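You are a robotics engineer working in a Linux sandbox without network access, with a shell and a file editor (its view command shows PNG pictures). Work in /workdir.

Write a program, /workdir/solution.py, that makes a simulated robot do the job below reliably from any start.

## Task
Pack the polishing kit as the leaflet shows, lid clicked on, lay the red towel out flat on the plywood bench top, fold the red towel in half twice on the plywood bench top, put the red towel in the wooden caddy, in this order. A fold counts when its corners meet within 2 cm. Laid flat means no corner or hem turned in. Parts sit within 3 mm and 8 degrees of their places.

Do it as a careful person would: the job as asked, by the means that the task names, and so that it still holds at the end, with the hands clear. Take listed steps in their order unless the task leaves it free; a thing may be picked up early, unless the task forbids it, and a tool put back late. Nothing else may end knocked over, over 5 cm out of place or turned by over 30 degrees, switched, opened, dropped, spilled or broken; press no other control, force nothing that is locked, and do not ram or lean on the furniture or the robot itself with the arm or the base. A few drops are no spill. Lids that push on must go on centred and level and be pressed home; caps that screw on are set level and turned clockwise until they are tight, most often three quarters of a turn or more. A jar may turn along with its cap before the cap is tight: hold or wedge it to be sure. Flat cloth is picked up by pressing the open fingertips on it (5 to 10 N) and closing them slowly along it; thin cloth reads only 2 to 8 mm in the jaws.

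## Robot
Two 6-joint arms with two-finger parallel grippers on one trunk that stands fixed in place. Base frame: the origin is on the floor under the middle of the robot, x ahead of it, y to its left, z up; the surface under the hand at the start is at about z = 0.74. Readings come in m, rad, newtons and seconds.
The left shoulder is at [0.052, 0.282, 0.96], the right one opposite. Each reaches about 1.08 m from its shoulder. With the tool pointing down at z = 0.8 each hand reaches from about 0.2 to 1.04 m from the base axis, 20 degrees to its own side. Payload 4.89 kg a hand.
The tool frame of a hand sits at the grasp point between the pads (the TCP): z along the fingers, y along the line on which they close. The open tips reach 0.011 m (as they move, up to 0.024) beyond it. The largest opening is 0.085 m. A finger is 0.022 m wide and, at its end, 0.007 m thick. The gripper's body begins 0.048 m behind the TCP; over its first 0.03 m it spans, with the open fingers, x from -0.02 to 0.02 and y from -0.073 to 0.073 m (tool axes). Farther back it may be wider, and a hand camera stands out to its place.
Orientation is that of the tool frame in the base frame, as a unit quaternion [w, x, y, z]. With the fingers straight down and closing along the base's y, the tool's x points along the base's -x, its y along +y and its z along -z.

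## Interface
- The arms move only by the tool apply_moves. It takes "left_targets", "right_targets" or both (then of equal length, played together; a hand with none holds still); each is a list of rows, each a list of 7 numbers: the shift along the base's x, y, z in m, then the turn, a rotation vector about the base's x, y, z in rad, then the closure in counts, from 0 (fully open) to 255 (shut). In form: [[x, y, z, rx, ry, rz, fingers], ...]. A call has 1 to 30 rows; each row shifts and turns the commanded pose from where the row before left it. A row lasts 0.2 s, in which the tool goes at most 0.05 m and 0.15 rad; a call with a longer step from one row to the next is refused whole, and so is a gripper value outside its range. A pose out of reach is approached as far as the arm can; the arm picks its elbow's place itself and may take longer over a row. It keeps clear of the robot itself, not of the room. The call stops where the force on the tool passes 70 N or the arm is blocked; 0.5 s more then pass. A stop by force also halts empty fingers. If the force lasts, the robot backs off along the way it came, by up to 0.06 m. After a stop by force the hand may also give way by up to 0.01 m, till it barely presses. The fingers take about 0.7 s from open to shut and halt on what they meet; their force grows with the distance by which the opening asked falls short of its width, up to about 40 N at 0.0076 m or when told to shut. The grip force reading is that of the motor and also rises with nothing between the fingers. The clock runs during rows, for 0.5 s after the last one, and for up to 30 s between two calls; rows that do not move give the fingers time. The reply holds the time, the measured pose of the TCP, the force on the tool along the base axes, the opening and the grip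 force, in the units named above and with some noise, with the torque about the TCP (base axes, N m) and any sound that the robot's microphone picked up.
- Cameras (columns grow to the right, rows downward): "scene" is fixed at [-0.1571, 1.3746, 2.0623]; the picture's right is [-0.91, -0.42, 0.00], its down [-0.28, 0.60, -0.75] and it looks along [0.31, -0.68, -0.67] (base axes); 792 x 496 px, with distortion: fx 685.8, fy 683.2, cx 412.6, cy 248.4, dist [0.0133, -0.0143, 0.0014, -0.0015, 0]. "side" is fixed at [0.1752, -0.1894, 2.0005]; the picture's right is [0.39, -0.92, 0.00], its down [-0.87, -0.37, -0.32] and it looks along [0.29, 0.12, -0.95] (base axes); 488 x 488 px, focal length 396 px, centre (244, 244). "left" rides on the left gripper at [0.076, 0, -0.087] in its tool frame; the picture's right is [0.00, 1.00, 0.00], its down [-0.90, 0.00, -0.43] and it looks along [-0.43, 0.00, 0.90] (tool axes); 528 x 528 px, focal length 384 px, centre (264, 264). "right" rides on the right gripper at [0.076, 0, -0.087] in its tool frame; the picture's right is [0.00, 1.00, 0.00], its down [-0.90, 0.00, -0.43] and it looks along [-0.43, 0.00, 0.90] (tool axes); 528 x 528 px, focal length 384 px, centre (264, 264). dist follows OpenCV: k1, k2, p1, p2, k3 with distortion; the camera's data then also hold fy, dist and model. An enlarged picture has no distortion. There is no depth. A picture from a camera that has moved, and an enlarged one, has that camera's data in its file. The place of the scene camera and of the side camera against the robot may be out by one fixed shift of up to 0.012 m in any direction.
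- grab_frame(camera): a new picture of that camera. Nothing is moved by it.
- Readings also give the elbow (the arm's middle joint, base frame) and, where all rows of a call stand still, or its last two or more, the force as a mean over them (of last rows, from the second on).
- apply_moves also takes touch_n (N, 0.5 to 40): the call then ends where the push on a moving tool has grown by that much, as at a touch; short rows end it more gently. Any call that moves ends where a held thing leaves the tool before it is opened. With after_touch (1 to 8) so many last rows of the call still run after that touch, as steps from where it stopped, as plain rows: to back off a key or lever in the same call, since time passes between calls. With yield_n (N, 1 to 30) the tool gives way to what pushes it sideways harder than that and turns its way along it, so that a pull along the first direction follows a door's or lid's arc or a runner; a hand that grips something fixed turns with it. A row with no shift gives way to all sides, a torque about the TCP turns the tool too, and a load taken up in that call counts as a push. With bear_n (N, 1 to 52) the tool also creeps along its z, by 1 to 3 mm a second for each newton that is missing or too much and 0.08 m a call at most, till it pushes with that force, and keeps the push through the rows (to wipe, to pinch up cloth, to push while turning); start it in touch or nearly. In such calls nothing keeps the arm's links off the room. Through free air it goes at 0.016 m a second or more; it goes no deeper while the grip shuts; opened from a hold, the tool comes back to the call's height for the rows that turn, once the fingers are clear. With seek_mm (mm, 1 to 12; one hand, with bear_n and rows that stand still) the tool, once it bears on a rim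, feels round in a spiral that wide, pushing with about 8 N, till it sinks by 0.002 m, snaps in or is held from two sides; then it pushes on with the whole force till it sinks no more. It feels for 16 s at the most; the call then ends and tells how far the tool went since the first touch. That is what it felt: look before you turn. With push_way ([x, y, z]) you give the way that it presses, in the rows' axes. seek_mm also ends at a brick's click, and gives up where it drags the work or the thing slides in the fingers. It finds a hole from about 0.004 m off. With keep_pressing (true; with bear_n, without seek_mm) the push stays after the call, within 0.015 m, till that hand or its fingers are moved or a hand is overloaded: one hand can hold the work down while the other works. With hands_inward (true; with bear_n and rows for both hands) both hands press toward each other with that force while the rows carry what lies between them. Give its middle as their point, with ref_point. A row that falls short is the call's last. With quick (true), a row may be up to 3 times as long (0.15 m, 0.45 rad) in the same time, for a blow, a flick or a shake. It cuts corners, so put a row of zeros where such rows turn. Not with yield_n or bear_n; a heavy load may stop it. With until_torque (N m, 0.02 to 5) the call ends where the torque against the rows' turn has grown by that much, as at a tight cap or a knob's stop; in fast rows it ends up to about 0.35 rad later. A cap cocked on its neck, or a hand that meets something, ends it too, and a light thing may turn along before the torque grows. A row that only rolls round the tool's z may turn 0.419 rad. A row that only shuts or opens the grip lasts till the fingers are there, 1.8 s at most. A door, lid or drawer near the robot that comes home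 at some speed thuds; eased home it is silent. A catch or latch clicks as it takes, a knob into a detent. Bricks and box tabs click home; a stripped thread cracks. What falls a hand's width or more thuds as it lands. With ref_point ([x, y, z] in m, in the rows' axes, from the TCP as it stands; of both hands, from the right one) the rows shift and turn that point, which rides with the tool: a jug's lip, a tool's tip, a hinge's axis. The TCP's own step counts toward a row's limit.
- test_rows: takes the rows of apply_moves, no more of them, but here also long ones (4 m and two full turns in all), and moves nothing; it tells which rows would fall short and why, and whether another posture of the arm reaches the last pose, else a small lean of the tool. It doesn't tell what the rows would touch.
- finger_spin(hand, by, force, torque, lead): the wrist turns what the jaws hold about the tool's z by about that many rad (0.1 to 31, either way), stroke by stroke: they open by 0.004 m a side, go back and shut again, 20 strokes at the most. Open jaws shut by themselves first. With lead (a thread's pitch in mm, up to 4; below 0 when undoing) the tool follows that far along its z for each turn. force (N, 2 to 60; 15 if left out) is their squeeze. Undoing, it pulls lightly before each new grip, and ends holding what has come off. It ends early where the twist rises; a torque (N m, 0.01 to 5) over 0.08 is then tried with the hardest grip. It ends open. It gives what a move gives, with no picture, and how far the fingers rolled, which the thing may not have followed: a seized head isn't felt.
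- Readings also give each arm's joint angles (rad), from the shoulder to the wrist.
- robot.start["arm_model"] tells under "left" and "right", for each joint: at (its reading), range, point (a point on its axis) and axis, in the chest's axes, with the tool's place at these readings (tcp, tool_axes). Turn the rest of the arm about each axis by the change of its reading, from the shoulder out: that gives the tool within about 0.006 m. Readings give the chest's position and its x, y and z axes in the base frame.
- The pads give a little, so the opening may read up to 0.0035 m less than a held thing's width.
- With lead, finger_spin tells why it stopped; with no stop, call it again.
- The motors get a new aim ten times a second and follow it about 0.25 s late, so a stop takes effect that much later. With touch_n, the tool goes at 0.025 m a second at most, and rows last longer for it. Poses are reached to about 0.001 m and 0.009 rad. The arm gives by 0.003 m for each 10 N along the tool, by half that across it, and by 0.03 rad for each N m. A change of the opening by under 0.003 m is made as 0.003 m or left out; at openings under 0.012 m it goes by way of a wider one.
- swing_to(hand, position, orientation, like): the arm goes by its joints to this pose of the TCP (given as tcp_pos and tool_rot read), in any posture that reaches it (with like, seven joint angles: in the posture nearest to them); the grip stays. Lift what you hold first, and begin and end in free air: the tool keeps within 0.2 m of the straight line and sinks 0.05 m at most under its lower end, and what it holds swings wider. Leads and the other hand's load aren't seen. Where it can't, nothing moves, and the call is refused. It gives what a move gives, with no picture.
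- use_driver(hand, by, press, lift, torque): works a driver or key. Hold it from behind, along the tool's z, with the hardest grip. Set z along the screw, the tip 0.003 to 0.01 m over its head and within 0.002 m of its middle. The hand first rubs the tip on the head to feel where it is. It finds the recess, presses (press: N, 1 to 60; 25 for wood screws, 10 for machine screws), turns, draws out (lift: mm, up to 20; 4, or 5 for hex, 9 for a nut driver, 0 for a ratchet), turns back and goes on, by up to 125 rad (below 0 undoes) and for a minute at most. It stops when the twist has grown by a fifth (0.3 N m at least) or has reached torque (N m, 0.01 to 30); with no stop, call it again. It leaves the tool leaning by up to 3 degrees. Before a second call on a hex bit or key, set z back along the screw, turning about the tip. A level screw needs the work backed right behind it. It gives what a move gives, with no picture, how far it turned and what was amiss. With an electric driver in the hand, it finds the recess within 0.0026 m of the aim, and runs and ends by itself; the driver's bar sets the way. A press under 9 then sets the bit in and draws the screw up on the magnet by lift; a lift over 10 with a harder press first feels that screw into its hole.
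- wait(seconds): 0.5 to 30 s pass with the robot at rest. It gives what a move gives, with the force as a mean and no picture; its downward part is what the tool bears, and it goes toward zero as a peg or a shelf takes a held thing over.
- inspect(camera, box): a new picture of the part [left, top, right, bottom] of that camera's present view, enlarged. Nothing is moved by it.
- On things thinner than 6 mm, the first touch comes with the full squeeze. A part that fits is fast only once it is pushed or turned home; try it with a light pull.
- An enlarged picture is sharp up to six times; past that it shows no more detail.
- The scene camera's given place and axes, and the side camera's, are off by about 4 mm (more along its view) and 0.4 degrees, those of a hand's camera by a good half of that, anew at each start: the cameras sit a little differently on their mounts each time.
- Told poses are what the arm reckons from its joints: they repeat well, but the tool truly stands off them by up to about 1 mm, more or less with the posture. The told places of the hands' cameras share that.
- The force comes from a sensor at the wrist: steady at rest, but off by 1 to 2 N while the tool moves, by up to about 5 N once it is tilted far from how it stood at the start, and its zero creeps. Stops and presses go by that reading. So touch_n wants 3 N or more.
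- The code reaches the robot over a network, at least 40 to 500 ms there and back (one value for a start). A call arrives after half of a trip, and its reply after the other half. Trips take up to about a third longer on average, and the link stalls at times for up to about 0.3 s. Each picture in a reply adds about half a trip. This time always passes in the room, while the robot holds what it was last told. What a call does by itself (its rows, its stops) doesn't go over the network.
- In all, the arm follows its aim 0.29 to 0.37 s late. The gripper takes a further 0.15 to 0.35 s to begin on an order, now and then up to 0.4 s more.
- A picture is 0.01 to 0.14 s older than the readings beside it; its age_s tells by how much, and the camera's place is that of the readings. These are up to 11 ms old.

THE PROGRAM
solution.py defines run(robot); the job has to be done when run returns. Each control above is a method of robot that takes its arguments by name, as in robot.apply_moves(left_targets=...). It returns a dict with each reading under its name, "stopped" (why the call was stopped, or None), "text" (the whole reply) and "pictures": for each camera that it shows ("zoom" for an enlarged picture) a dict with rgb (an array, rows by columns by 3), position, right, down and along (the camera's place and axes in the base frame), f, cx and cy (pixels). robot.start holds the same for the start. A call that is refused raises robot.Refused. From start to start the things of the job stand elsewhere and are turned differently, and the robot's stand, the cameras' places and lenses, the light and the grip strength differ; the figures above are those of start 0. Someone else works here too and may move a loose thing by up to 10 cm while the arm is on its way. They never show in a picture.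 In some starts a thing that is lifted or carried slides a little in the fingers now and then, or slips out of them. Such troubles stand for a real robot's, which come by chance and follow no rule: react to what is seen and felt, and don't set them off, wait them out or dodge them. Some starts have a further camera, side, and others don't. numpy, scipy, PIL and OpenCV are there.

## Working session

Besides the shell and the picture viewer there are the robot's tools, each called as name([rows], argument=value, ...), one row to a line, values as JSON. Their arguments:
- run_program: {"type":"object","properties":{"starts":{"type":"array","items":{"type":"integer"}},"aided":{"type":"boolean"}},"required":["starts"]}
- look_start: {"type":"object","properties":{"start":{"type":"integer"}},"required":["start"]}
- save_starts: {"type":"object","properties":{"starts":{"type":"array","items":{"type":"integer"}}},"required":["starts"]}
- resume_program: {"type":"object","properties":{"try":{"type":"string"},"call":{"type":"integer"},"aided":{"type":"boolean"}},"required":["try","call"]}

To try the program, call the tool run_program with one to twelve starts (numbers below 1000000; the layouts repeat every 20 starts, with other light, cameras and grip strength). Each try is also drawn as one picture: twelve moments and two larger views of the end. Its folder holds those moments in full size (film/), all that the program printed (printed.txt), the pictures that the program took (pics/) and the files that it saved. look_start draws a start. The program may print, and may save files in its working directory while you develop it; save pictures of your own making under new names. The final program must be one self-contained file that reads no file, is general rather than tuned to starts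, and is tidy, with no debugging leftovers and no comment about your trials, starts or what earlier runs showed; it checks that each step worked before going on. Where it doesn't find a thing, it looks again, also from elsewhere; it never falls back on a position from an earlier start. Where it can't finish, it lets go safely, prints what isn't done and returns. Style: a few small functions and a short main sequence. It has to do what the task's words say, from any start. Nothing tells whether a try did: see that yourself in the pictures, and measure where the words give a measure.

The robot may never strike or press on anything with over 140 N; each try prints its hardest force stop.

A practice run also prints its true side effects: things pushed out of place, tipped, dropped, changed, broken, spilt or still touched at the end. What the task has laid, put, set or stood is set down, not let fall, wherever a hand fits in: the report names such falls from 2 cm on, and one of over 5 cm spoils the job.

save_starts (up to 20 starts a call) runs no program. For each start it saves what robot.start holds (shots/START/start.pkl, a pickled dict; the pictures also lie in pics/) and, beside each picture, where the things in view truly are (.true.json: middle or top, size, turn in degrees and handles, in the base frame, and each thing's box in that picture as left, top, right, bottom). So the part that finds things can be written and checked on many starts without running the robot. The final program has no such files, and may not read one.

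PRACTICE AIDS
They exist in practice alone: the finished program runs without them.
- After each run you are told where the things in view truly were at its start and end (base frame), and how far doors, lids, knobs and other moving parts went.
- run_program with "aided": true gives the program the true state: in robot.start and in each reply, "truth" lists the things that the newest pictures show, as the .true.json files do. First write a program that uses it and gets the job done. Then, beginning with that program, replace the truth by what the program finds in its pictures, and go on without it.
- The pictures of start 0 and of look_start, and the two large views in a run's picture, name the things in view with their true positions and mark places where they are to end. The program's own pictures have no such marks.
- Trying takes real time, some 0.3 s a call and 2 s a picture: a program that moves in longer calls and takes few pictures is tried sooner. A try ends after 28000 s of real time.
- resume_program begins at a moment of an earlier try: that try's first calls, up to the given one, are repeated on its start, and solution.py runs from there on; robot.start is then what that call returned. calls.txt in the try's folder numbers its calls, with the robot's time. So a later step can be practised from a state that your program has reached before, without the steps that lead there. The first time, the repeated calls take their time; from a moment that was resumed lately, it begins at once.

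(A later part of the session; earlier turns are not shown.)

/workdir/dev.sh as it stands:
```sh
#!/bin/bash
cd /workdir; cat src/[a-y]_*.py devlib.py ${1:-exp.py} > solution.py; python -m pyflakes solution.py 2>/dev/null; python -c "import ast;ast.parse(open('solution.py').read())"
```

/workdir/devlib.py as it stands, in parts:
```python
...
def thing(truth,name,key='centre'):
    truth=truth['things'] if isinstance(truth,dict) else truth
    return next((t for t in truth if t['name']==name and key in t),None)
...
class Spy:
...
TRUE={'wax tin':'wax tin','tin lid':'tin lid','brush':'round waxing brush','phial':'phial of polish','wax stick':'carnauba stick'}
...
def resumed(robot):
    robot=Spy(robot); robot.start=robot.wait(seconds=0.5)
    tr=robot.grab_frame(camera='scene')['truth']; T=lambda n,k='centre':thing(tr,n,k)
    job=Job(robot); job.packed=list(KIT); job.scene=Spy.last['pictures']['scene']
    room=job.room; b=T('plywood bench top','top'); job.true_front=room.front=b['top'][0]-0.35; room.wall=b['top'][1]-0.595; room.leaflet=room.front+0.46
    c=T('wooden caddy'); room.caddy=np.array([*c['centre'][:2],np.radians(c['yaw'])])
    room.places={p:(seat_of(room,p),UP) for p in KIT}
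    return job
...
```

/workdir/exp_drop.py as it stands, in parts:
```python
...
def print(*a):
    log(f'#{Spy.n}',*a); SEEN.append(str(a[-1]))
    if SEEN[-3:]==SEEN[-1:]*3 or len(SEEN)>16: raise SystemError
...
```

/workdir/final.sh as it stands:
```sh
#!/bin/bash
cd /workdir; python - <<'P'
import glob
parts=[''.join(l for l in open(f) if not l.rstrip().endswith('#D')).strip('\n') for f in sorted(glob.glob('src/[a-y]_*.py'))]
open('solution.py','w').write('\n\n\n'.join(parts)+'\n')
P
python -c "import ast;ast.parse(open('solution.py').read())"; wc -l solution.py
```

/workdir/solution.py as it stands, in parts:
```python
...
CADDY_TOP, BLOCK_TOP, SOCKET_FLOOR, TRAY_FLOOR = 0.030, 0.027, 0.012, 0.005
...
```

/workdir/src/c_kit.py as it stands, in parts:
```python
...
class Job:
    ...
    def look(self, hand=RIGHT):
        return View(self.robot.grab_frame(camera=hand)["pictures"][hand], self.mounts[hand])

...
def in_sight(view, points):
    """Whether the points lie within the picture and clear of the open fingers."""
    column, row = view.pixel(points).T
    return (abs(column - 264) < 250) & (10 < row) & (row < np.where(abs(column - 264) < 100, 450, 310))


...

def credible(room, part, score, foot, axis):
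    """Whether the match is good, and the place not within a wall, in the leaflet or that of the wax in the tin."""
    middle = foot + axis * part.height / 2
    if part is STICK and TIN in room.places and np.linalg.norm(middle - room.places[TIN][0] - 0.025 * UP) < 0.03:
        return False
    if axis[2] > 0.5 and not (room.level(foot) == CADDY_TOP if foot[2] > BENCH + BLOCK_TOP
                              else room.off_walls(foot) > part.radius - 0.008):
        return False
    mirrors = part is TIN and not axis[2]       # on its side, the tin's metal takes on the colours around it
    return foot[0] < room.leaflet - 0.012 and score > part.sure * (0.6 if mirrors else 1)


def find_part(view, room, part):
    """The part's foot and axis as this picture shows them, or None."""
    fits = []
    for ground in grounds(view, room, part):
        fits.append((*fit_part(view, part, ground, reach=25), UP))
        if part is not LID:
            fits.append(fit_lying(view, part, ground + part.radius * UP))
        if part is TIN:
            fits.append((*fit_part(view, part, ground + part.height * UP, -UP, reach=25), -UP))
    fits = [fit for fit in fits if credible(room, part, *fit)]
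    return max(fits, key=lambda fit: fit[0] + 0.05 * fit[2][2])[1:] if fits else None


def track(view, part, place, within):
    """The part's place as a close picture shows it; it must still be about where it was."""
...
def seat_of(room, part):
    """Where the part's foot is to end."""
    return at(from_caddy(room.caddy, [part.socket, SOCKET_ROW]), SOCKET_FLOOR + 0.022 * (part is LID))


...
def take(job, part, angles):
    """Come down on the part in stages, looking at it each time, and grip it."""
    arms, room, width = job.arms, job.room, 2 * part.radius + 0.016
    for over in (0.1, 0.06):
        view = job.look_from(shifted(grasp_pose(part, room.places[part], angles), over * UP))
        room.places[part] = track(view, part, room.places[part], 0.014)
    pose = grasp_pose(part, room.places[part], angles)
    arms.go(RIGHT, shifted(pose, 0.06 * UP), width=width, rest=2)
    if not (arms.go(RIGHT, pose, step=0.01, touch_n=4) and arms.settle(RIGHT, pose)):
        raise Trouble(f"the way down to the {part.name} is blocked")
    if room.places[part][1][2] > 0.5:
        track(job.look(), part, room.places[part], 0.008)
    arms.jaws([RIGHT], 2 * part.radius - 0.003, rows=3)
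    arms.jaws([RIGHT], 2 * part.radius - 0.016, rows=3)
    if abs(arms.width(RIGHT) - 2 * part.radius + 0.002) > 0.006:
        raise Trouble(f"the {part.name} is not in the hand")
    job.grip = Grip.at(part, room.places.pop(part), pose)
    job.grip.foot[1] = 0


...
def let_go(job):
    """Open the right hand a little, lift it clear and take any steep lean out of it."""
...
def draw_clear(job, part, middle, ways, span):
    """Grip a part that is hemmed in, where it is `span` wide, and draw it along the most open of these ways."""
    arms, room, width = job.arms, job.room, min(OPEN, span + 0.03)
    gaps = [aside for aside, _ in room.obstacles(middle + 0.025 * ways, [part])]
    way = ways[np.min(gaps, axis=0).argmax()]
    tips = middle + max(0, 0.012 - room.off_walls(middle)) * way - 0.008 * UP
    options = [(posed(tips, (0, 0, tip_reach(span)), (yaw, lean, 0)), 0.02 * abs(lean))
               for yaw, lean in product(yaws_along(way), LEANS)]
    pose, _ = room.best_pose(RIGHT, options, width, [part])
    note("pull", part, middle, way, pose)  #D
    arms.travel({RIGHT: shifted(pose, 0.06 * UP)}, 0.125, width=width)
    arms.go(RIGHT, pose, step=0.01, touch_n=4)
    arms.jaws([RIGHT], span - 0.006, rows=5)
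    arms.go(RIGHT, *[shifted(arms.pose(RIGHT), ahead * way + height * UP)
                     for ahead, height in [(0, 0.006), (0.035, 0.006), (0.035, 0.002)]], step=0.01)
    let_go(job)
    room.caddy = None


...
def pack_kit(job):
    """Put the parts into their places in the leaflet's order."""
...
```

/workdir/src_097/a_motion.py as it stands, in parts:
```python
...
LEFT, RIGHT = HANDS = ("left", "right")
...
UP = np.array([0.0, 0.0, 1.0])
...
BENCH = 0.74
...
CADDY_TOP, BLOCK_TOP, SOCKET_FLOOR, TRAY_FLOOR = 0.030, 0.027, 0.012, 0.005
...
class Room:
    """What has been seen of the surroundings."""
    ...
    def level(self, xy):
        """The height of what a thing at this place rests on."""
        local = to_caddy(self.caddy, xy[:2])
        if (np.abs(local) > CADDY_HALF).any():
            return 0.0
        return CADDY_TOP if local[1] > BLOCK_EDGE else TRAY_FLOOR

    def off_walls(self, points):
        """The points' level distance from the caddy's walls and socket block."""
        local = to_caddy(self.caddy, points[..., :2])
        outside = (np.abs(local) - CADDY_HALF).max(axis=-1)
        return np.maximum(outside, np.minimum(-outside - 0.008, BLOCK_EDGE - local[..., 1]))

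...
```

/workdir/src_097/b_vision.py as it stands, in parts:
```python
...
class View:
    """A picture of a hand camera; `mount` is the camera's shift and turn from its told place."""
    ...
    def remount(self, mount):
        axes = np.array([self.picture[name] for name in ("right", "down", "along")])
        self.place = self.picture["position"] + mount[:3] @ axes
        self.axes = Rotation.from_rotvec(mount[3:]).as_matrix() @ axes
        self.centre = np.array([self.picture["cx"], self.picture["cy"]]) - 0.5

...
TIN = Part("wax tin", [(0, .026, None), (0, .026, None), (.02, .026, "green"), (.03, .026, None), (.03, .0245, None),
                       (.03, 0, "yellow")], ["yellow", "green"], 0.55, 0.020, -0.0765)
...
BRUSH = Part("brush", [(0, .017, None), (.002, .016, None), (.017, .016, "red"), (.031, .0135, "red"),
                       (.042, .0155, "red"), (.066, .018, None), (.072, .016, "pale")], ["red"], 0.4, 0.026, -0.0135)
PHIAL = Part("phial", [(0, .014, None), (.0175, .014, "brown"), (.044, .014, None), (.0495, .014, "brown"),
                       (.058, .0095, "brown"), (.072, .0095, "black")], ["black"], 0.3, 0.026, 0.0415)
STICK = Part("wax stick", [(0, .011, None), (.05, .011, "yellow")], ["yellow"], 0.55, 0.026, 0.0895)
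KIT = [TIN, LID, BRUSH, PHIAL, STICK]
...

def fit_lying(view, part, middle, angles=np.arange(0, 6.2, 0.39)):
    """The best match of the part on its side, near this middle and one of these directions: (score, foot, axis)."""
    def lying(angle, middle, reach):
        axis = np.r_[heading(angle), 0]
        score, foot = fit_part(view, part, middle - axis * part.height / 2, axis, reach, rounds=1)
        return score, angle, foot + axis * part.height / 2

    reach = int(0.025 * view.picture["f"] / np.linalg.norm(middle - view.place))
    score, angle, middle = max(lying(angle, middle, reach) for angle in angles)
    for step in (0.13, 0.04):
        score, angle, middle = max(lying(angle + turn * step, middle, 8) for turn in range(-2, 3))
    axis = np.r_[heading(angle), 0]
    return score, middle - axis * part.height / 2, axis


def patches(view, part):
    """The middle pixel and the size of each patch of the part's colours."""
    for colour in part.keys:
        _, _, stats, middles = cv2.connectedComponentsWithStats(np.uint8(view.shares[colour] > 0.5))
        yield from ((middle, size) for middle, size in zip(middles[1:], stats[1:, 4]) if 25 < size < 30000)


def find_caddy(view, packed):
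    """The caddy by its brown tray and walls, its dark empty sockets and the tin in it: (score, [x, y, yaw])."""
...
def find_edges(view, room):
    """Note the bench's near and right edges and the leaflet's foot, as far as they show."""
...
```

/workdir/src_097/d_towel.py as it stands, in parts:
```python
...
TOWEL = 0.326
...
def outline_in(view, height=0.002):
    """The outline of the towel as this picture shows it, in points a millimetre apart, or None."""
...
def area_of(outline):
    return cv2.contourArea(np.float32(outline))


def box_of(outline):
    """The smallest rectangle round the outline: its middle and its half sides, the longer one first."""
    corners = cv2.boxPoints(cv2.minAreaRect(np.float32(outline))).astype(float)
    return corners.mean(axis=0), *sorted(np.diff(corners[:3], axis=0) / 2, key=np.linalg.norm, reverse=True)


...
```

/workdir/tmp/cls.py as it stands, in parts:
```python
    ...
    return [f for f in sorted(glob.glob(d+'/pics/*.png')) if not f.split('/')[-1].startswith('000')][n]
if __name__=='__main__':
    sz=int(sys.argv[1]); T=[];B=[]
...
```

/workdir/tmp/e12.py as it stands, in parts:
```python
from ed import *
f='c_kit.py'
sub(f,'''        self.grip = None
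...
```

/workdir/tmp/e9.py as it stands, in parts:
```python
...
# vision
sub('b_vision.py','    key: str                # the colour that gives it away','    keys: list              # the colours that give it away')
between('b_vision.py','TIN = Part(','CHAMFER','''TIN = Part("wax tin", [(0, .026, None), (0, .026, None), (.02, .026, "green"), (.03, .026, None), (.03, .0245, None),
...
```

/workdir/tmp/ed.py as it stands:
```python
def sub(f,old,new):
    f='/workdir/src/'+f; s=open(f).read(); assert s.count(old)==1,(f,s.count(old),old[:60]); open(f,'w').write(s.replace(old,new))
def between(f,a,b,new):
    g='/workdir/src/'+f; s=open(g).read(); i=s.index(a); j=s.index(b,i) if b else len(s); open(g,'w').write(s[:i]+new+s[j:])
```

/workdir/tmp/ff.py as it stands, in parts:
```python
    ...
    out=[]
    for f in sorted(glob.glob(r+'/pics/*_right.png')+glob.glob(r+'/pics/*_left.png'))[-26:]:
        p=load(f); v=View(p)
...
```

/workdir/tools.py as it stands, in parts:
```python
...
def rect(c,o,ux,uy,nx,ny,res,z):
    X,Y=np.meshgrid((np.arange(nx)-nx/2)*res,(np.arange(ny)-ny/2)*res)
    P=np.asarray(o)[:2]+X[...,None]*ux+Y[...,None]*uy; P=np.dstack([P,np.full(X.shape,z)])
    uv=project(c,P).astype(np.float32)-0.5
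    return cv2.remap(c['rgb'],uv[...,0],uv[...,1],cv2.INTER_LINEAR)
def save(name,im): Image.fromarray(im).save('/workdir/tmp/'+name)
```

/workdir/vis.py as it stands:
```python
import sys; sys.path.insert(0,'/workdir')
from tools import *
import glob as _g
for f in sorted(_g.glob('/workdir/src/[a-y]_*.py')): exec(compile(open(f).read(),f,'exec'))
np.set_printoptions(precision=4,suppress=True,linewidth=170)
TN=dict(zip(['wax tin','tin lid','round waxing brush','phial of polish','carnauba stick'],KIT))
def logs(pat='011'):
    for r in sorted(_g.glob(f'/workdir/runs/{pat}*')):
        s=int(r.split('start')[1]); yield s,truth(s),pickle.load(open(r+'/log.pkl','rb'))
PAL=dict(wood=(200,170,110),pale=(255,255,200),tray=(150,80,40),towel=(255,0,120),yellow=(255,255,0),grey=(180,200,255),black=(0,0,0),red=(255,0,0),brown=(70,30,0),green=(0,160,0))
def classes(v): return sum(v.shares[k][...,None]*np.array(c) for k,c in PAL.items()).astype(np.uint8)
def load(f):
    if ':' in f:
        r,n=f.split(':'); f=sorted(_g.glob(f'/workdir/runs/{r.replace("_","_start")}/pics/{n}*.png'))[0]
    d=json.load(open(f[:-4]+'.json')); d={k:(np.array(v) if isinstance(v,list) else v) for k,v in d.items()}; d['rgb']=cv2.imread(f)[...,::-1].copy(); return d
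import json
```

```bash
cd /workdir/tmp; cat > e1.py <<'E'
from ed import *
sub('b_vision.py','reach = int(0.025 * view.picture["f"]','reach = int(0.036 * view.picture["f"]')
sub('c_kit.py','''    if room.places[part][1][2] > 0.5:
        track(job.look()''','''    if room.places[part][1][2] > 0.5 and abs(angles[1]) < 0.7:
        track(job.look()''')
sub('c_kit.py','''    tips = middle + max(0, 0.012 - room.off_walls(middle)) * way - 0.008 * UP
''','''    off_wall = max(0, 0.012 - room.off_walls(middle)) if middle[2] < BENCH + CADDY_TOP else 0
    tips = middle + off_wall * way - 0.008 * UP
''')
sub('c_kit.py','''    if axis[2] > 0.5 and not (room.level(foot)''','''    if middle[2] < BENCH + room.level(middle) and not axis[2]:
        return False
    if axis[2] > 0.5 and not (room.level(foot)''')
E
python e1.py; cd ..; cat > tmp/t7.py <<'E'
from vis import *
import glob,time,sys
from multiprocessing import Pool
new_fit=fit_lying; new_cred=credible
src=open('/workdir/src_097/b_vision.py').read(); exec(src[src.index('def fit_lying'):src.index('def patches')]); old_fit=fit_lying
src=open('/workdir/src_097/c_kit.py').read(); exec(src[src.index('def credible'):src.index('def find_part')]); old_cred=credible
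def one(r):
    global fit_lying,credible
    cv2.setNumThreads(1); out=[]; n=0
    fs=sorted(glob.glob(r+'/pics/*_right.png')); room=Room(); find_edges(View(load([f for f in fs if abs(load(f)['position'][2]-1.287)<0.01][0])),room)
    for f in fs:
        p=load(f)
        if p['position'][2]<1.15: continue
        v=View(p); s,c=find_caddy(v,[]); s2,c2=find_caddy(v,KIT[:2])
        if max(s,s2)>0.65: room.caddy=c if s>s2 else c2
        if room.caddy is None: continue
        for part in (BRUSH,PHIAL,STICK,TIN):
            fit_lying,credible=old_fit,old_cred; a=find_part(v,room,part)
            fit_lying,credible=new_fit,new_cred; b=find_part(v,room,part); n+=1
            mid=lambda q:q[0]+q[1]*part.height/2
            if (a is None)!=(b is None) or (a is not None and (np.linalg.norm(mid(a)-mid(b))>0.006 or abs(a[1][2]-b[1][2])>0.5)):
                out.append(f"{r[-12:].replace('start','')}:{f[-13:-10]} {part.name} "+' -> '.join('None' if q is None else f'{mid(q).round(2)}{"U" if q[1][2]>.5 else "D" if q[1][2]<-.5 else "L"}' for q in (a,b)))
        if n>100: break
    return n,out
if __name__=='__main__':
    with Pool(4) as P:
        for n,out in P.imap(one,sorted(glob.glob('/workdir/runs/099_*'))): print(n,*out,sep='\n   ')
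E
nproc; time timeout 560 ./py tmp/t7.py 2>&1 | cut -c1-150 | head -90
```

```text
2
64
80
96
64
104
104
88
80
56
52
100
48
real	7m14.114s
user	13m43.057s
sys	0m2.371s
```

```bash
cd /workdir; sed -i 's/^from vis import \*/from vis import *\nimport vis/; s/fit_lying,credible=old_fit/vis.fit_lying,vis.credible=old_fit/; s/fit_lying,credible=new_fit/vis.fit_lying,vis.credible=new_fit/; s/Pool(4)/Pool(2)/' tmp/t7.py; sed -i 's/for f in fs:$/for f in fs[::-1][:70]:/; s/n>100/n>60/' tmp/t7.py; time OMP_NUM_THREADS=1 timeout 570 ./py tmp/t7.py 2>&1 | cut -c1-150 | head -90
```

```text
56
64
64
52
64
64
   099_146:475 phial None -> [ 0.73 -0.5   0.76]L
   099_146:468 phial None -> [ 0.73 -0.5   0.76]L
   099_146:458 phial None -> [ 0.73 -0.5   0.76]L
   099_146:452 phial None -> [ 0.73 -0.5   0.76]L
   099_146:441 phial None -> [ 0.73 -0.51  0.76]L
   099_146:435 phial None -> [ 0.72 -0.5   0.78]L
   099_146:424 phial None -> [ 0.73 -0.51  0.76]L
64
   099_149:370 phial [ 0.87 -0.41  0.76]L -> [ 0.85 -0.4   0.78]L
   099_149:336 phial [ 0.86 -0.41  0.76]L -> [ 0.85 -0.4   0.78]L
   099_149:301 phial [ 0.86 -0.41  0.76]L -> [ 0.85 -0.4   0.78]L
52
56
44
56
40
real	3m58.790s
user	7m45.411s
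sys	0m1.424s
```

```bash
cd /workdir; cat > exp_r.py <<'E'
def begin(job): pass
def run(robot):
    job=resumed(robot); tr=Spy.last['truth']; job.packed=[]
    for p in KIT:
        t=thing(tr,TRUE[p.name])
        if t and np.linalg.norm(np.array(t['centre'])-seat_of(job.room,p)-p.height/2*UP)>0.006: break
        job.packed.append(p)
    job.mounts[RIGHT][0]=1e-6; job.room.caddy=None; let_go(job)
    try: pack_kit(job)
    except Trouble as t: print('FAILED',t)
    builtins.print(''.join(l for l in open('log.txt') if ' track ' not in l)[:1500])
E
./dev.sh exp_r.py
```

```text
(no output)
```

resume_program(try="099_start149", call=231, aided=true)

```text
start 149: the program ran to its end; ended at 709 s after 99 calls; force stops 0; side effects: none; picture: runs/100_start149/film.png
truly, at the start (base frame, m): wooden caddy middle [0.824, -0.503, 0.755], turned 8.0 degrees; wax tin middle [0.898, -0.139, 0.755], turned 18.0 degrees; round waxing brush middle [0.986, -0.274, 0.776], turned -80.0 degrees; phial of polish middle [0.831, -0.218, 0.776], turned -137.0 degrees; carnauba stick middle [0.74, -0.26, 0.765], turned 18.0 degrees; tin lid middle [0.795, -0.093, 0.745], turned -3.0 degrees; red towel middle [0.753, 0.137, 0.744], its own corners [[0.709, 0.117, 0.742], [0.581, -0.015, 0.741], [0.761, 0.179, 0.742], [0.935, 0.28, 0.741]], 68% lying open; plywood bench top top [0.89, -0.085, 0.74], turned -90.0 degrees; wooden caddy top [0.829, -0.54, 0.745], turned 8.0 degrees
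truly, at the end (base frame, m): wooden caddy middle [0.822, -0.504, 0.755], turned 6.0 degrees; wax tin middle [0.733, -0.401, 0.767], turned -15.0 degrees; round waxing brush middle [0.795, -0.394, 0.788], turned 101.0 degrees; phial of polish middle [0.85, -0.388, 0.788], turned 100.0 degrees; carnauba stick middle [0.898, -0.382, 0.777], turned 41.0 degrees; tin lid middle [0.733, -0.401, 0.779], turned -5.0 degrees; red towel middle [0.753, 0.137, 0.744], its own corners [[0.709, 0.117, 0.742], [0.581, -0.015, 0.741], [0.761, 0.179, 0.742], [0.935, 0.28, 0.741]], 68% lying open; plywood bench top top [0.89, -0.085, 0.74], turned -90.0 degrees; wooden caddy top [0.826, -0.541, 0.745], turned 6.0 degrees; leaflet middle [1.124, -0.261, 0.873], turned -91.0 degrees
#8 stand phial [ 0.85 -0.37  0.78] [ 0.06 -1.    0.  ] -0.023 -0.008
#8 pull phial [ 0.85 -0.4   0.78] [1.   0.06 0.  ] [ 0.85 -0.4   0.79  0.06 -0.    0.  ]
#16 stand phial [ 0.88 -0.36  0.78] [ 0.06 -1.    0.  ] -0.021 0.005
#32 aside [0.2 0.1 3.4] [ 0.75 -0.15  0.77  0.   -0.    0.  ]
#36 stand phial [ 0.79 -0.15  0.75] [-1.    0.02  0.  ] 0.010 0.020
#47 aside [-0.6 -0.5  0.2] [ 0.76 -0.16  0.79 -0.8   1.07  0.  ]
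```

resume_program(try="099_start146", call=205, aided=true)

```text
start 146: the program ran to its end; ended at 664 s after 86 calls; force stops 0; side effects: none; picture: runs/101_start146/film.png
truly, at the start (base frame, m): wooden caddy middle [0.752, -0.423, 0.755], turned 88.0 degrees; wax tin middle [0.884, -0.217, 0.755], turned -97.0 degrees; round waxing brush middle [0.691, -0.214, 0.776], turned 116.0 degrees; phial of polish middle [0.752, -0.241, 0.776], turned -125.0 degrees; carnauba stick middle [0.701, -0.108, 0.765], turned 82.0 degrees; tin lid middle [0.851, -0.098, 0.745], turned 179.0 degrees; red towel middle [0.776, 0.107, 0.744], its own corners [[0.745, 0.07, 0.742], [0.684, -0.102, 0.745], [0.766, 0.148, 0.742], [0.882, 0.313, 0.741]], 68% lying open; plywood bench top top [0.89, -0.085, 0.74], turned -90.0 degrees; wooden caddy top [0.789, -0.424, 0.745], turned 88.0 degrees
truly, at the end (base frame, m): wooden caddy middle [0.751, -0.422, 0.755], turned 87.0 degrees; wax tin middle [0.636, -0.493, 0.767], turned 180.0 degrees; round waxing brush middle [0.639, -0.43, 0.788], turned -44.0 degrees; phial of polish middle [0.641, -0.375, 0.788], turned 9.0 degrees; carnauba stick middle [0.643, -0.327, 0.777], turned 1.0 degrees; tin lid middle [0.636, -0.493, 0.779], turned -124.0 degrees; red towel middle [0.776, 0.107, 0.744], its own corners [[0.745, 0.07, 0.742], [0.684, -0.103, 0.743], [0.766, 0.148, 0.742], [0.882, 0.313, 0.741]], 68% lying open; plywood bench top top [0.89, -0.085, 0.74], turned -90.0 degrees; wooden caddy top [0.788, -0.423, 0.745], turned 87.0 degrees; leaflet middle [1.057, -0.285, 0.873], turned -95.0 degrees
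#8 stand phial [ 0.8  -0.5   0.76] [-0.99 -0.16  0.  ] -0.007 -0.009
#8 pull phial [ 0.77 -0.51  0.76] [-0.16  0.99  0.  ] [ 0.77 -0.51  0.77  1.73  0.1   0.  ]
#16 stand phial [ 0.8  -0.47  0.76] [-1.   -0.07  0.  ] 0.006 0.009
#32 aside [-0.1 -0.6 -1. ] [ 0.76 -0.22  0.79 -0.8   1.07  0.  ]
#78 inhand wax stick 0.908 [ 3.2  0.8 -0. ] true [ 2.6 -0.2 -0.5] [50.]
```

resume_program(try="099_start153", call=145, aided=true)

```text
start 153: the program ran to its end; ended at 594 s after 157 calls; force stops 0; side effects: none; picture: runs/102_start153/film.png
truly, at the start (base frame, m): wooden caddy middle [0.678, -0.313, 0.755], turned -90.0 degrees; wax tin middle [0.824, -0.116, 0.755], turned -46.0 degrees; round waxing brush middle [0.561, -0.14, 0.776], turned -112.0 degrees; phial of polish middle [0.627, -0.086, 0.776], turned 107.0 degrees; carnauba stick middle [0.667, -0.155, 0.765], turned 68.0 degrees; tin lid middle [0.721, -0.086, 0.745], turned 87.0 degrees; red towel middle [0.69, 0.194, 0.744], its own corners [[0.659, 0.155, 0.742], [0.603, -0.019, 0.741], [0.678, 0.234, 0.742], [0.789, 0.402, 0.741]], 68% lying open; plywood bench top top [0.84, -0.035, 0.74], turned -90.0 degrees; wooden caddy top [0.641, -0.313, 0.745], turned -90.0 degrees
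truly, at the end (base frame, m): wooden caddy middle [0.677, -0.313, 0.755], turned -90.0 degrees; wax tin middle [0.789, -0.235, 0.767], turned -149.0 degrees; round waxing brush middle [0.789, -0.297, 0.788], turned 179.0 degrees; phial of polish middle [0.789, -0.352, 0.788], turned 39.0 degrees; carnauba stick middle [0.79, -0.401, 0.777], turned 56.0 degrees; tin lid middle [0.789, -0.235, 0.779], turned 150.0 degrees; red towel middle [0.69, 0.194, 0.744], its own corners [[0.659, 0.155, 0.742], [0.603, -0.019, 0.741], [0.678, 0.234, 0.742], [0.789, 0.402, 0.741]], 68% lying open; plywood bench top top [0.84, -0.035, 0.74], turned -90.0 degrees; wooden caddy top [0.64, -0.313, 0.745], turned -90.0 degrees; leaflet middle [0.997, -0.235, 0.873], turned -97.0 degrees
#28 Trying again: the tin lid does not go in
#27 down tin lid 0.008
#28 seek tin lid [0.6 0.2 7.7]
#28 Trying again: the tin lid does not go in
#32 aside [-0.2  0.5  0.2] [ 0.74 -0.09  0.76  0.   -0.    0.  ]
#51 aside [0.1 0.  0.3] [ 0.75 -0.08  0.77 -0.8   1.15  0.  ]
#75 ! apply_moves stopped in row 16 (right hand): the force on the tool changed by as much as was asked; the commanded pose now lies on the row's line, as far along as the tool got ['heard: snap']
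#98 inhand brush 0.629 [ 1.4 -0.6  0. ] true [ 2.4  0.1 -0.3] [72.]
#125 inhand phial 0.639 [-0.1 -0.1 -0. ] true [ 3.1 -0.2 -0.7] [72.]
```

```bash
cd /workdir/tmp; cat > e1.py <<'E'
from ed import *
between('c_kit.py','def credible(','def find_part(','''def credible(room, part, score, foot, axis):
    """Whether the match is good, and the place not within the caddy's wood, the leaflet or the wax in the tin."""
    middle = foot + axis * part.height / 2
    if part is STICK and TIN in room.places and np.linalg.norm(middle - room.places[TIN][0] - 0.025 * UP) < 0.03:
        return False
    if axis[2] < 0.5:
        free = middle[2] > BENCH + room.level(middle)
    elif foot[2] > BENCH + BLOCK_TOP:
        free = room.level(foot) == CADDY_TOP
    else:
        free = room.off_walls(foot) > part.radius - 0.008
    mirrors = part is TIN and not axis[2]       # on its side, the tin's metal takes on the colours around it
    return free and foot[0] < room.leaflet - 0.012 and score > part.sure * (0.6 if mirrors else 1)


''')
E
python e1.py; cd ..
./final.sh; awk 'length>120' solution.py; python -m pyflakes solution.py; grep -n "#" solution.py | grep -v "# ------" | cut -c1-160; grep -n "note(\|tw(\|rel(\|snap(\|mark(\|inhand\|truth\|open(" solution.py; rm -rf src_103; cp -r src src_103; md5sum solution.py
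```

```text
1559 solution.py
22:LENS = np.array([0.076, 0.0, -0.087])       # hand camera, in the tool frame
209:BLOCK_EDGE, SOCKET_ROW = 0.075, 0.112       # across the caddy, from its middle
237:    front: float = None                     # x of the bench's near edge
238:    wall: float = None                      # y of the bench's right edge, where the wall begins
239:    leaflet: float = None                   # x of the leaflet's foot
240:    caddy: np.ndarray = None                # x, y, yaw
241:    places: dict = field(default_factory=dict)      # for each part, its foot and its axis
242:    towel: list = field(default_factory=list)       # points that the towel covers
243:    setbacks: int = 0                       # after each one, the hand looks and reaches a little differently
293:# log(red/green), log(green/blue) and log(green), each less that of the bench top: middle, spread
322:        lacquer = cv2.GaussianBlur(self.shares["red"], (0, 0), 8) > 0.15    # its gloss and its shade count too
366:    profile: list           # (height, radius, colour of the band below), from the foot up
367:    keys: list              # the colours that give it away
368:    sure: float             # the match from which on it counts as found
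369:    grip: float             # height of the fingertips over its foot when it is held
370:    socket: float           # its socket's place along the caddy
405:    trust = dict.fromkeys(shown, 1) | {"pale": 0.25 if axis[2] > 0.5 else 0.6}      # bristles turn grey in the shade
583:    mirrors = part is TIN and not axis[2]       # on its side, the tin's metal takes on the colours around it
655:TIPPING = (1.07, -0.5)                      # two leans a quarter turn apart
656:FLIPPING = (1.15, -0.82)                    # two leans so far apart that the lid, let go, falls on over
865:    if part is STICK:                       # its ends are alike
994:LAYER = 0.0012                              # what one layer of cloth reads in the jaws
995:PINCH, INSET = 0.052, 0.042                 # a corner is gathered over this width, this far from its tip
1252:OVERHANG = 0.021                            # much more, and the hem hangs down
1253:GAP = 0.004                                 # between the bench's edge and the finger under the hem
1254:CREEP = 0.004                               # carrying draws the upper half this far back from the corners
1256:CLOSING = (0.065, 0.04, 0.012, 0.0)         # openings by which the jaws shut on a hem
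1320:    corner = 0.011 * abs(np.sin(angles[1]))                 # by which a leaning fingertip reaches farther
1401:    free = [LEFT] if folds else HANDS       # on the right, the first fold leaves no corners
1427:PEAK = 0.028                                # how far the four corners stand out over the bench's edge
1428:SLING = 0.2                                 # how far the folded towel hangs below the fingertips
1556:        except Exception as trouble:        # whatever it was, the hands must still let go
c03b4ce5c28c8c23f8d405d56e80279c  solution.py
python3.13: No module named pyflakes
```

run_program(starts=[1000,1001,1002,1003,1004,1005,1006,1007,1008,1009])

```text
start 1000: the program ran to its end; ended at 584 s after 282 calls; force stops 0; side effects: none; picture: runs/103_start1000/film.png
truly, at the start (base frame, m): wooden caddy middle [0.595, -0.324, 0.755], turned -96.0 degrees; wax tin middle [0.707, -0.134, 0.755], turned -45.0 degrees; round waxing brush middle [0.563, -0.15, 0.776], turned -95.0 degrees; phial of polish middle [0.395, -0.145, 0.776], turned -18.0 degrees; carnauba stick middle [0.437, -0.082, 0.765], turned 133.0 degrees; tin lid middle [0.604, -0.01, 0.745], turned 83.0 degrees; red towel middle [0.523, 0.196, 0.744], its own corners [[0.484, 0.167, 0.742], [0.386, 0.011, 0.741], [0.522, 0.238, 0.742], [0.672, 0.373, 0.741]], 68% lying open; plywood bench top top [0.69, 0.015, 0.74], turned -90.0 degrees; wooden caddy top [0.559, -0.32, 0.745], turned -96.0 degrees; leaflet middle [0.907, -0.102, 0.873], turned -88.0 degrees
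truly, at the end (base frame, m): wooden caddy middle [0.596, -0.324, 0.755], turned -97.0 degrees; wax tin middle [0.717, -0.263, 0.767], turned -45.0 degrees; round waxing brush middle [0.708, -0.325, 0.788], turned -73.0 degrees; phial of polish middle [0.701, -0.38, 0.788], turned 62.0 degrees; carnauba stick middle [0.695, -0.427, 0.777], turned -135.0 degrees; tin lid middle [0.717, -0.263, 0.779], turned 83.0 degrees; red towel middle [0.557, -0.325, 0.748], its own corners [[0.623, -0.412, 0.752], [0.625, -0.407, 0.748], [0.624, -0.407, 0.746], [0.624, -0.406, 0.753]], 26% lying open; plywood bench top top [0.69, 0.015, 0.74], turned -90.0 degrees; wooden caddy top [0.559, -0.32, 0.745], turned -97.0 degrees

start 1001: the program ran to its end; ended at 633 s after 301 calls; force stops 0; side effects: none; picture: runs/103_start1001/film.png
truly, at the start (base frame, m): wooden caddy middle [0.749, -0.358, 0.755], turned -2.0 degrees; wax tin middle [0.777, -0.127, 0.755], turned -88.0 degrees; round waxing brush middle [0.739, -0.043, 0.776], turned 24.0 degrees; phial of polish middle [0.56, -0.261, 0.776], turned -47.0 degrees; carnauba stick middle [0.521, -0.15, 0.765], turned 50.0 degrees; tin lid middle [0.668, -0.132, 0.745], turned -139.0 degrees; red towel middle [0.634, 0.195, 0.744], its own corners [[0.594, 0.166, 0.742], [0.493, 0.013, 0.741], [0.634, 0.237, 0.742], [0.787, 0.369, 0.741]], 68% lying open; plywood bench top top [0.79, -0.035, 0.74], turned -90.0 degrees; wooden caddy top [0.748, -0.395, 0.745], turned -2.0 degrees
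truly, at the end (base frame, m): wooden caddy middle [0.748, -0.358, 0.755], turned -1.0 degrees; wax tin middle [0.674, -0.245, 0.767], turned -65.0 degrees; round waxing brush middle [0.736, -0.246, 0.788], turned 24.0 degrees; phial of polish middle [0.791, -0.247, 0.788], turned -47.0 degrees; carnauba stick middle [0.84, -0.248, 0.777], turned 51.0 degrees; tin lid middle [0.674, -0.245, 0.779], turned -93.0 degrees; red towel middle [0.74, -0.394, 0.749], its own corners [[0.664, -0.474, 0.75], [0.668, -0.47, 0.748], [0.668, -0.474, 0.746], [0.667, -0.471, 0.752]], 25% lying open; plywood bench top top [0.79, -0.035, 0.74], turned -90.0 degrees; wooden caddy top [0.747, -0.395, 0.745], turned -1.0 degrees

start 1002: the program ran to its end; ended at 642 s after 314 calls; force stops 0; side effects: none; picture: runs/103_start1002/film.png
truly, at the start (base frame, m): wooden caddy middle [0.619, -0.336, 0.755], turned 6.0 degrees; wax tin middle [0.819, 0.041, 0.755], turned 124.0 degrees; round waxing brush middle [0.794, -0.154, 0.776], turned 0.0 degrees; phial of polish middle [0.518, -0.114, 0.776], turned -86.0 degrees; carnauba stick middle [0.698, 0.013, 0.765], turned -165.0 degrees; tin lid middle [0.837, -0.061, 0.745], turned -80.0 degrees; red towel middle [0.689, 0.226, 0.744], its own corners [[0.65, 0.197, 0.742], [0.552, 0.041, 0.741], [0.688, 0.268, 0.742], [0.838, 0.403, 0.741]], 68% lying open; plywood bench top top [0.79, 0.015, 0.74], turned -90.0 degrees; wooden caddy top [0.623, -0.373, 0.745], turned 6.0 degrees
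truly, at the end (base frame, m): wooden caddy middle [0.618, -0.336, 0.755], turned 6.0 degrees; wax tin middle [0.53, -0.233, 0.767], turned 150.0 degrees; round waxing brush middle [0.592, -0.226, 0.788], turned 0.0 degrees; phial of polish middle [0.647, -0.22, 0.788], turned -85.0 degrees; carnauba stick middle [0.694, -0.215, 0.777], turned -165.0 degrees; tin lid middle [0.53, -0.233, 0.779], turned -92.0 degrees; red towel middle [0.619, -0.373, 0.748], its own corners [[0.534, -0.302, 0.749], [0.537, -0.304, 0.747], [0.541, -0.302, 0.746], [0.536, -0.309, 0.752]], 26% lying open; plywood bench top top [0.79, 0.015, 0.74], turned -90.0 degrees; wooden caddy top [0.622, -0.373, 0.745], turned 6.0 degrees
Trying again: the wax tin slipped out

start 1003: the program ran to its end; ended at 748 s after 281 calls; force stops 0; side effects: none; picture: runs/103_start1003/film.png
truly, at the start (base frame, m): wooden caddy middle [0.713, -0.333, 0.755], turned 12.0 degrees; wax tin middle [0.852, -0.061, 0.755], turned -25.0 degrees; round waxing brush middle [0.646, -0.088, 0.776], turned -176.0 degrees; phial of polish middle [0.817, 0.087, 0.776], turned -41.0 degrees; carnauba stick middle [0.542, -0.001, 0.765], turned 26.0 degrees; tin lid middle [0.728, -0.029, 0.745], turned 57.0 degrees; red towel middle [0.667, 0.217, 0.744], its own corners [[0.629, 0.185, 0.742], [0.538, 0.026, 0.741], [0.664, 0.259, 0.742], [0.807, 0.401, 0.741]], 68% lying open; plywood bench top top [0.84, 0.015, 0.74], turned -90.0 degrees; wooden caddy top [0.721, -0.369, 0.745], turned 12.0 degrees
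truly, at the end (base frame, m): wooden caddy middle [0.713, -0.333, 0.755], turned 12.0 degrees; wax tin middle [0.614, -0.239, 0.767], turned -26.0 degrees; round waxing brush middle [0.675, -0.226, 0.788], turned -176.0 degrees; phial of polish middle [0.729, -0.215, 0.788], turned -30.0 degrees; carnauba stick middle [0.776, -0.204, 0.777], turned 26.0 degrees; tin lid middle [0.614, -0.239, 0.779], turned 56.0 degrees; red towel middle [0.724, -0.369, 0.749], its own corners [[0.628, -0.311, 0.749], [0.633, -0.312, 0.747], [0.639, -0.31, 0.746], [0.632, -0.314, 0.751]], 26% lying open; plywood bench top top [0.84, 0.015, 0.74], turned -90.0 degrees; wooden caddy top [0.72, -0.369, 0.745], turned 12.0 degrees

start 1004: the program ran to its end; ended at 653 s after 275 calls; force stops 0; side effects: none; picture: runs/103_start1004/film.png
truly, at the start (base frame, m): wooden caddy middle [0.716, -0.373, 0.755], turned -19.0 degrees; wax tin middle [0.83, 0.026, 0.755], turned 1.0 degrees; round waxing brush middle [0.836, -0.128, 0.776], turned 125.0 degrees; phial of polish middle [0.553, -0.057, 0.776], turned 73.0 degrees; carnauba stick middle [0.531, -0.13, 0.765], turned -7.0 degrees; tin lid middle [0.749, -0.126, 0.745], turned -69.0 degrees; red towel middle [0.682, 0.221, 0.744], its own corners [[0.639, 0.197, 0.742], [0.52, 0.057, 0.741], [0.687, 0.263, 0.742], [0.854, 0.376, 0.741]], 68% lying open; plywood bench top top [0.84, 0.015, 0.74], turned -90.0 degrees; wooden caddy top [0.704, -0.408, 0.745], turned -19.0 degrees
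truly, at the end (base frame, m): wooden caddy middle [0.716, -0.372, 0.755], turned -19.0 degrees; wax tin middle [0.68, -0.241, 0.767], turned 1.0 degrees; round waxing brush middle [0.739, -0.261, 0.788], turned 125.0 degrees; phial of polish middle [0.791, -0.28, 0.788], turned 62.0 degrees; carnauba stick middle [0.837, -0.295, 0.777], turned -18.0 degrees; tin lid middle [0.68, -0.241, 0.779], turned -68.0 degrees; red towel middle [0.702, -0.402, 0.749], its own corners [[0.607, -0.449, 0.749], [0.607, -0.452, 0.748], [0.601, -0.456, 0.746], [0.614, -0.454, 0.752]], 26% lying open; plywood bench top top [0.84, 0.015, 0.74], turned -90.0 degrees; wooden caddy top [0.704, -0.407, 0.745], turned -19.0 degrees

start 1005: the program ran to its end; ended at 676 s after 299 calls; force stops 0; side effects: none; picture: runs/103_start1005/film.png
truly, at the start (base frame, m): wooden caddy middle [0.76, -0.482, 0.755], turned 88.0 degrees; wax tin middle [0.897, -0.293, 0.755], turned 105.0 degrees; round waxing brush middle [0.717, -0.243, 0.776], turned -179.0 degrees; phial of polish middle [0.826, -0.1, 0.776], turned -154.0 degrees; carnauba stick middle [0.705, -0.17, 0.765], turned -142.0 degrees; tin lid middle [0.851, -0.202, 0.745], turned -47.0 degrees; red towel middle [0.768, 0.096, 0.744], its own corners [[0.722, 0.077, 0.742], [0.589, -0.05, 0.741], [0.777, 0.136, 0.742], [0.955, 0.231, 0.741]], 68% lying open; plywood bench top top [0.89, -0.135, 0.74], turned -90.0 degrees; wooden caddy top [0.797, -0.483, 0.745], turned 88.0 degrees
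truly, at the end (base frame, m): wooden caddy middle [0.762, -0.484, 0.755], turned 86.0 degrees; wax tin middle [0.645, -0.554, 0.767], turned 24.0 degrees; round waxing brush middle [0.649, -0.49, 0.788], turned -157.0 degrees; phial of polish middle [0.653, -0.435, 0.788], turned -85.0 degrees; carnauba stick middle [0.656, -0.387, 0.777], turned -64.0 degrees; tin lid middle [0.645, -0.554, 0.779], turned -138.0 degrees; red towel middle [0.793, -0.49, 0.748], its own corners [[0.711, -0.566, 0.749], [0.714, -0.563, 0.748], [0.71, -0.559, 0.746], [0.717, -0.563, 0.754]], 26% lying open; plywood bench top top [0.89, -0.135, 0.74], turned -90.0 degrees; wooden caddy top [0.799, -0.487, 0.745], turned 86.0 degrees
Trying again: the wax tin slipped out

start 1006: the program ran to its end; ended at 621 s after 274 calls; force stops 0; side effects: none; picture: runs/103_start1006/film.png
truly, at the start (base frame, m): wooden caddy middle [0.752, -0.423, 0.755], turned 88.0 degrees; wax tin middle [0.884, -0.217, 0.755], turned -97.0 degrees; round waxing brush middle [0.691, -0.214, 0.776], turned 116.0 degrees; phial of polish middle [0.752, -0.241, 0.776], turned -125.0 degrees; carnauba stick middle [0.701, -0.108, 0.765], turned 82.0 degrees; tin lid middle [0.851, -0.098, 0.745], turned 179.0 degrees; red towel middle [0.776, 0.107, 0.744], its own corners [[0.745, 0.07, 0.742], [0.684, -0.102, 0.745], [0.766, 0.148, 0.742], [0.882, 0.313, 0.741]], 68% lying open; plywood bench top top [0.89, -0.085, 0.74], turned -90.0 degrees; wooden caddy top [0.789, -0.424, 0.745], turned 88.0 degrees
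truly, at the end (base frame, m): wooden caddy middle [0.752, -0.423, 0.755], turned 88.0 degrees; wax tin middle [0.637, -0.495, 0.767], turned -97.0 degrees; round waxing brush middle [0.64, -0.432, 0.788], turned -176.0 degrees; phial of polish middle [0.642, -0.377, 0.788], turned -57.0 degrees; carnauba stick middle [0.644, -0.329, 0.777], turned 161.0 degrees; tin lid middle [0.637, -0.495, 0.779], turned 179.0 degrees; red towel middle [0.788, -0.426, 0.749], its own corners [[0.704, -0.497, 0.75], [0.709, -0.497, 0.747], [0.709, -0.494, 0.746], [0.711, -0.498, 0.753]], 26% lying open; plywood bench top top [0.89, -0.085, 0.74], turned -90.0 degrees; wooden caddy top [0.789, -0.424, 0.745], turned 88.0 degrees

start 1007: the program ran to its end; ended at 681 s after 300 calls; force stops 0; side effects: none; picture: runs/103_start1007/film.png
truly, at the start (base frame, m): wooden caddy middle [0.691, -0.268, 0.755], turned -91.0 degrees; wax tin middle [0.771, -0.011, 0.755], turned 172.0 degrees; round waxing brush middle [0.864, -0.079, 0.776], turned -67.0 degrees; phial of polish middle [0.599, -0.038, 0.776], turned 176.0 degrees; carnauba stick middle [0.666, -0.061, 0.765], turned 42.0 degrees; tin lid middle [0.766, -0.098, 0.745], turned 88.0 degrees; red towel middle [0.695, 0.205, 0.744], its own corners [[0.652, 0.18, 0.742], [0.539, 0.035, 0.741], [0.698, 0.247, 0.742], [0.861, 0.366, 0.741]], 68% lying open; plywood bench top top [0.84, 0.015, 0.74], turned -90.0 degrees; wooden caddy top [0.655, -0.268, 0.745], turned -91.0 degrees
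truly, at the end (base frame, m): wooden caddy middle [0.691, -0.262, 0.755], turned -92.0 degrees; wax tin middle [0.805, -0.189, 0.767], turned 138.0 degrees; round waxing brush middle [0.804, -0.252, 0.788], turned -149.0 degrees; phial of polish middle [0.802, -0.307, 0.788], turned 94.0 degrees; carnauba stick middle [0.801, -0.354, 0.777], turned -39.0 degrees; tin lid middle [0.805, -0.189, 0.779], turned 20.0 degrees; red towel middle [0.653, -0.262, 0.748], its own corners [[0.733, -0.184, 0.748], [0.734, -0.188, 0.747], [0.736, -0.193, 0.746], [0.727, -0.184, 0.752]], 26% lying open; plywood bench top top [0.84, 0.015, 0.74], turned -90.0 degrees; wooden caddy top [0.654, -0.261, 0.745], turned -92.0 degrees

start 1008: the program ran to its end; ended at 634 s after 278 calls; force stops 0; side effects: none; picture: runs/103_start1008/film.png
truly, at the start (base frame, m): wooden caddy middle [0.721, -0.292, 0.755], turned 104.0 degrees; wax tin middle [0.878, -0.03, 0.755], turned -172.0 degrees; round waxing brush middle [0.534, -0.042, 0.776], turned -161.0 degrees; phial of polish middle [0.717, 0.006, 0.776], turned 72.0 degrees; carnauba stick middle [0.634, -0.023, 0.765], turned -69.0 degrees; tin lid middle [0.731, -0.092, 0.745], turned 98.0 degrees; red towel middle [0.719, 0.257, 0.744], its own corners [[0.676, 0.234, 0.742], [0.555, 0.095, 0.741], [0.725, 0.299, 0.742], [0.893, 0.409, 0.741]], 67% lying open; plywood bench top top [0.84, 0.015, 0.74], turned -90.0 degrees; wooden caddy top [0.757, -0.283, 0.745], turned 104.0 degrees
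truly, at the end (base frame, m): wooden caddy middle [0.725, -0.291, 0.755], turned 102.0 degrees; wax tin middle [0.632, -0.39, 0.767], turned 131.0 degrees; round waxing brush middle [0.618, -0.328, 0.788], turned 144.0 degrees; phial of polish middle [0.607, -0.274, 0.788], turned 15.0 degrees; carnauba stick middle [0.597, -0.227, 0.777], turned -137.0 degrees; tin lid middle [0.632, -0.39, 0.779], turned 76.0 degrees; red towel middle [0.759, -0.293, 0.749], its own corners [[0.669, -0.225, 0.749], [0.672, -0.231, 0.747], [0.678, -0.229, 0.746], [0.671, -0.23, 0.753]], 26% lying open; plywood bench top top [0.84, 0.015, 0.74], turned -90.0 degrees; wooden caddy top [0.761, -0.284, 0.745], turned 102.0 degrees

start 1009: the program ran to its end; ended at 638 s after 287 calls; force stops 0; side effects: none; picture: runs/103_start1009/film.png
truly, at the start (base frame, m): wooden caddy middle [0.823, -0.503, 0.755], turned 8.0 degrees; wax tin middle [0.898, -0.14, 0.755], turned 18.0 degrees; round waxing brush middle [0.986, -0.274, 0.776], turned -80.0 degrees; phial of polish middle [0.831, -0.218, 0.776], turned -137.0 degrees; carnauba stick middle [0.74, -0.26, 0.765], turned 18.0 degrees; tin lid middle [0.795, -0.093, 0.745], turned -3.0 degrees; red towel middle [0.753, 0.137, 0.744], its own corners [[0.709, 0.116, 0.742], [0.581, -0.015, 0.741], [0.761, 0.178, 0.742], [0.935, 0.279, 0.741]], 68% lying open; plywood bench top top [0.89, -0.085, 0.74], turned -90.0 degrees; wooden caddy top [0.828, -0.54, 0.745], turned 8.0 degrees
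truly, at the end (base frame, m): wooden caddy middle [0.822, -0.498, 0.755], turned 7.0 degrees; wax tin middle [0.732, -0.397, 0.767], turned 18.0 degrees; round waxing brush middle [0.794, -0.389, 0.788], turned -80.0 degrees; phial of polish middle [0.848, -0.382, 0.788], turned -137.0 degrees; carnauba stick middle [0.897, -0.376, 0.777], turned 18.0 degrees; tin lid middle [0.732, -0.397, 0.779], turned -3.0 degrees; red towel middle [0.84, -0.531, 0.749], its own corners [[0.916, -0.606, 0.75], [0.925, -0.601, 0.748], [0.926, -0.603, 0.746], [0.916, -0.6, 0.753]], 26% lying open; plywood bench top top [0.89, -0.085, 0.74], turned -90.0 degrees; wooden caddy top [0.826, -0.535, 0.745], turned 7.0 degrees
```

```bash
cd /workdir
cat > tmp/meas.py <<'E'
import numpy as np,sys
D={1000:[[0.623,-0.412,0.752],[0.625,-0.407,0.748],[0.624,-0.407,0.746],[0.624,-0.406,0.753]],
1001:[[0.664,-0.474,0.75],[0.668,-0.47,0.748],[0.668,-0.474,0.746],[0.667,-0.471,0.752]],
1002:[[0.534,-0.302,0.749],[0.537,-0.304,0.747],[0.541,-0.302,0.746],[0.536,-0.309,0.752]],
1003:[[0.628,-0.311,0.749],[0.633,-0.312,0.747],[0.639,-0.31,0.746],[0.632,-0.314,0.751]],
1004:[[0.607,-0.449,0.749],[0.607,-0.452,0.748],[0.601,-0.456,0.746],[0.614,-0.454,0.752]],
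1005:[[0.711,-0.566,0.749],[0.714,-0.563,0.748],[0.71,-0.559,0.746],[0.717,-0.563,0.754]],
1006:[[0.704,-0.497,0.75],[0.709,-0.497,0.747],[0.709,-0.494,0.746],[0.711,-0.498,0.753]],
1007:[[0.733,-0.184,0.748],[0.734,-0.188,0.747],[0.736,-0.193,0.746],[0.727,-0.184,0.752]],
1008:[[0.669,-0.225,0.749],[0.672,-0.231,0.747],[0.678,-0.229,0.746],[0.671,-0.23,0.753]],
1009:[[0.916,-0.606,0.75],[0.925,-0.601,0.748],[0.926,-0.603,0.746],[0.916,-0.6,0.753]]}
for s,c in D.items(): c=np.array(c); print(s,round(1000*np.linalg.norm(c[:,None]-c,axis=2).max()),end='; ')
E
python tmp/meas.py; cat > tmp/flat.py <<'E'
from vis import *
import glob,sys
from PIL import Image,ImageDraw
runs=sorted(glob.glob(f'/workdir/runs/{sys.argv[1]}_*')); S=250; W=Image.new('RGB',(S*6,S*((len(runs)+1)//2)))
for k,r in enumerate(runs):
    got={}
    for f in sorted(glob.glob(r+'/pics/*_right.png'))[-22:]:
        p=load(f)
        if p['position'][2]<1.02: continue
        v=View(p); o=outline_in(v)
        if o is None or not in_sight(v,np.c_[o,[BENCH]*len(o)]).all(): continue
        a=area_of(o)/TOWEL**2; m=box_of(o)[0]
        key=0 if a>0.88 else 1 if 0.42<a<0.55 else 2 if a<0.3 else None
        if key is not None and (key==2 or key not in got): got[key]=(rect(p,m,np.array([0,-1]),np.array([-1,0]),S,S,(0.46 if key<2 else 0.40)/S,BENCH),a)
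    for key,(im,a) in got.items():
        im=Image.fromarray(im); ImageDraw.Draw(im).text((3,3),f'{r[-4:]} {a:.3f}',fill=(0,255,255)); W.paste(im,((k%2*3+key)*S,k//2*S))
W.save('/workdir/tmp/sheet.png')
E
./py tmp/flat.py 103
```

```text
1000 8; 1001 7; 1002 10; 1003 11; 1004 14; 1005 11; 1006 8; 1007 14; 1008 10; 1009 13; 
```

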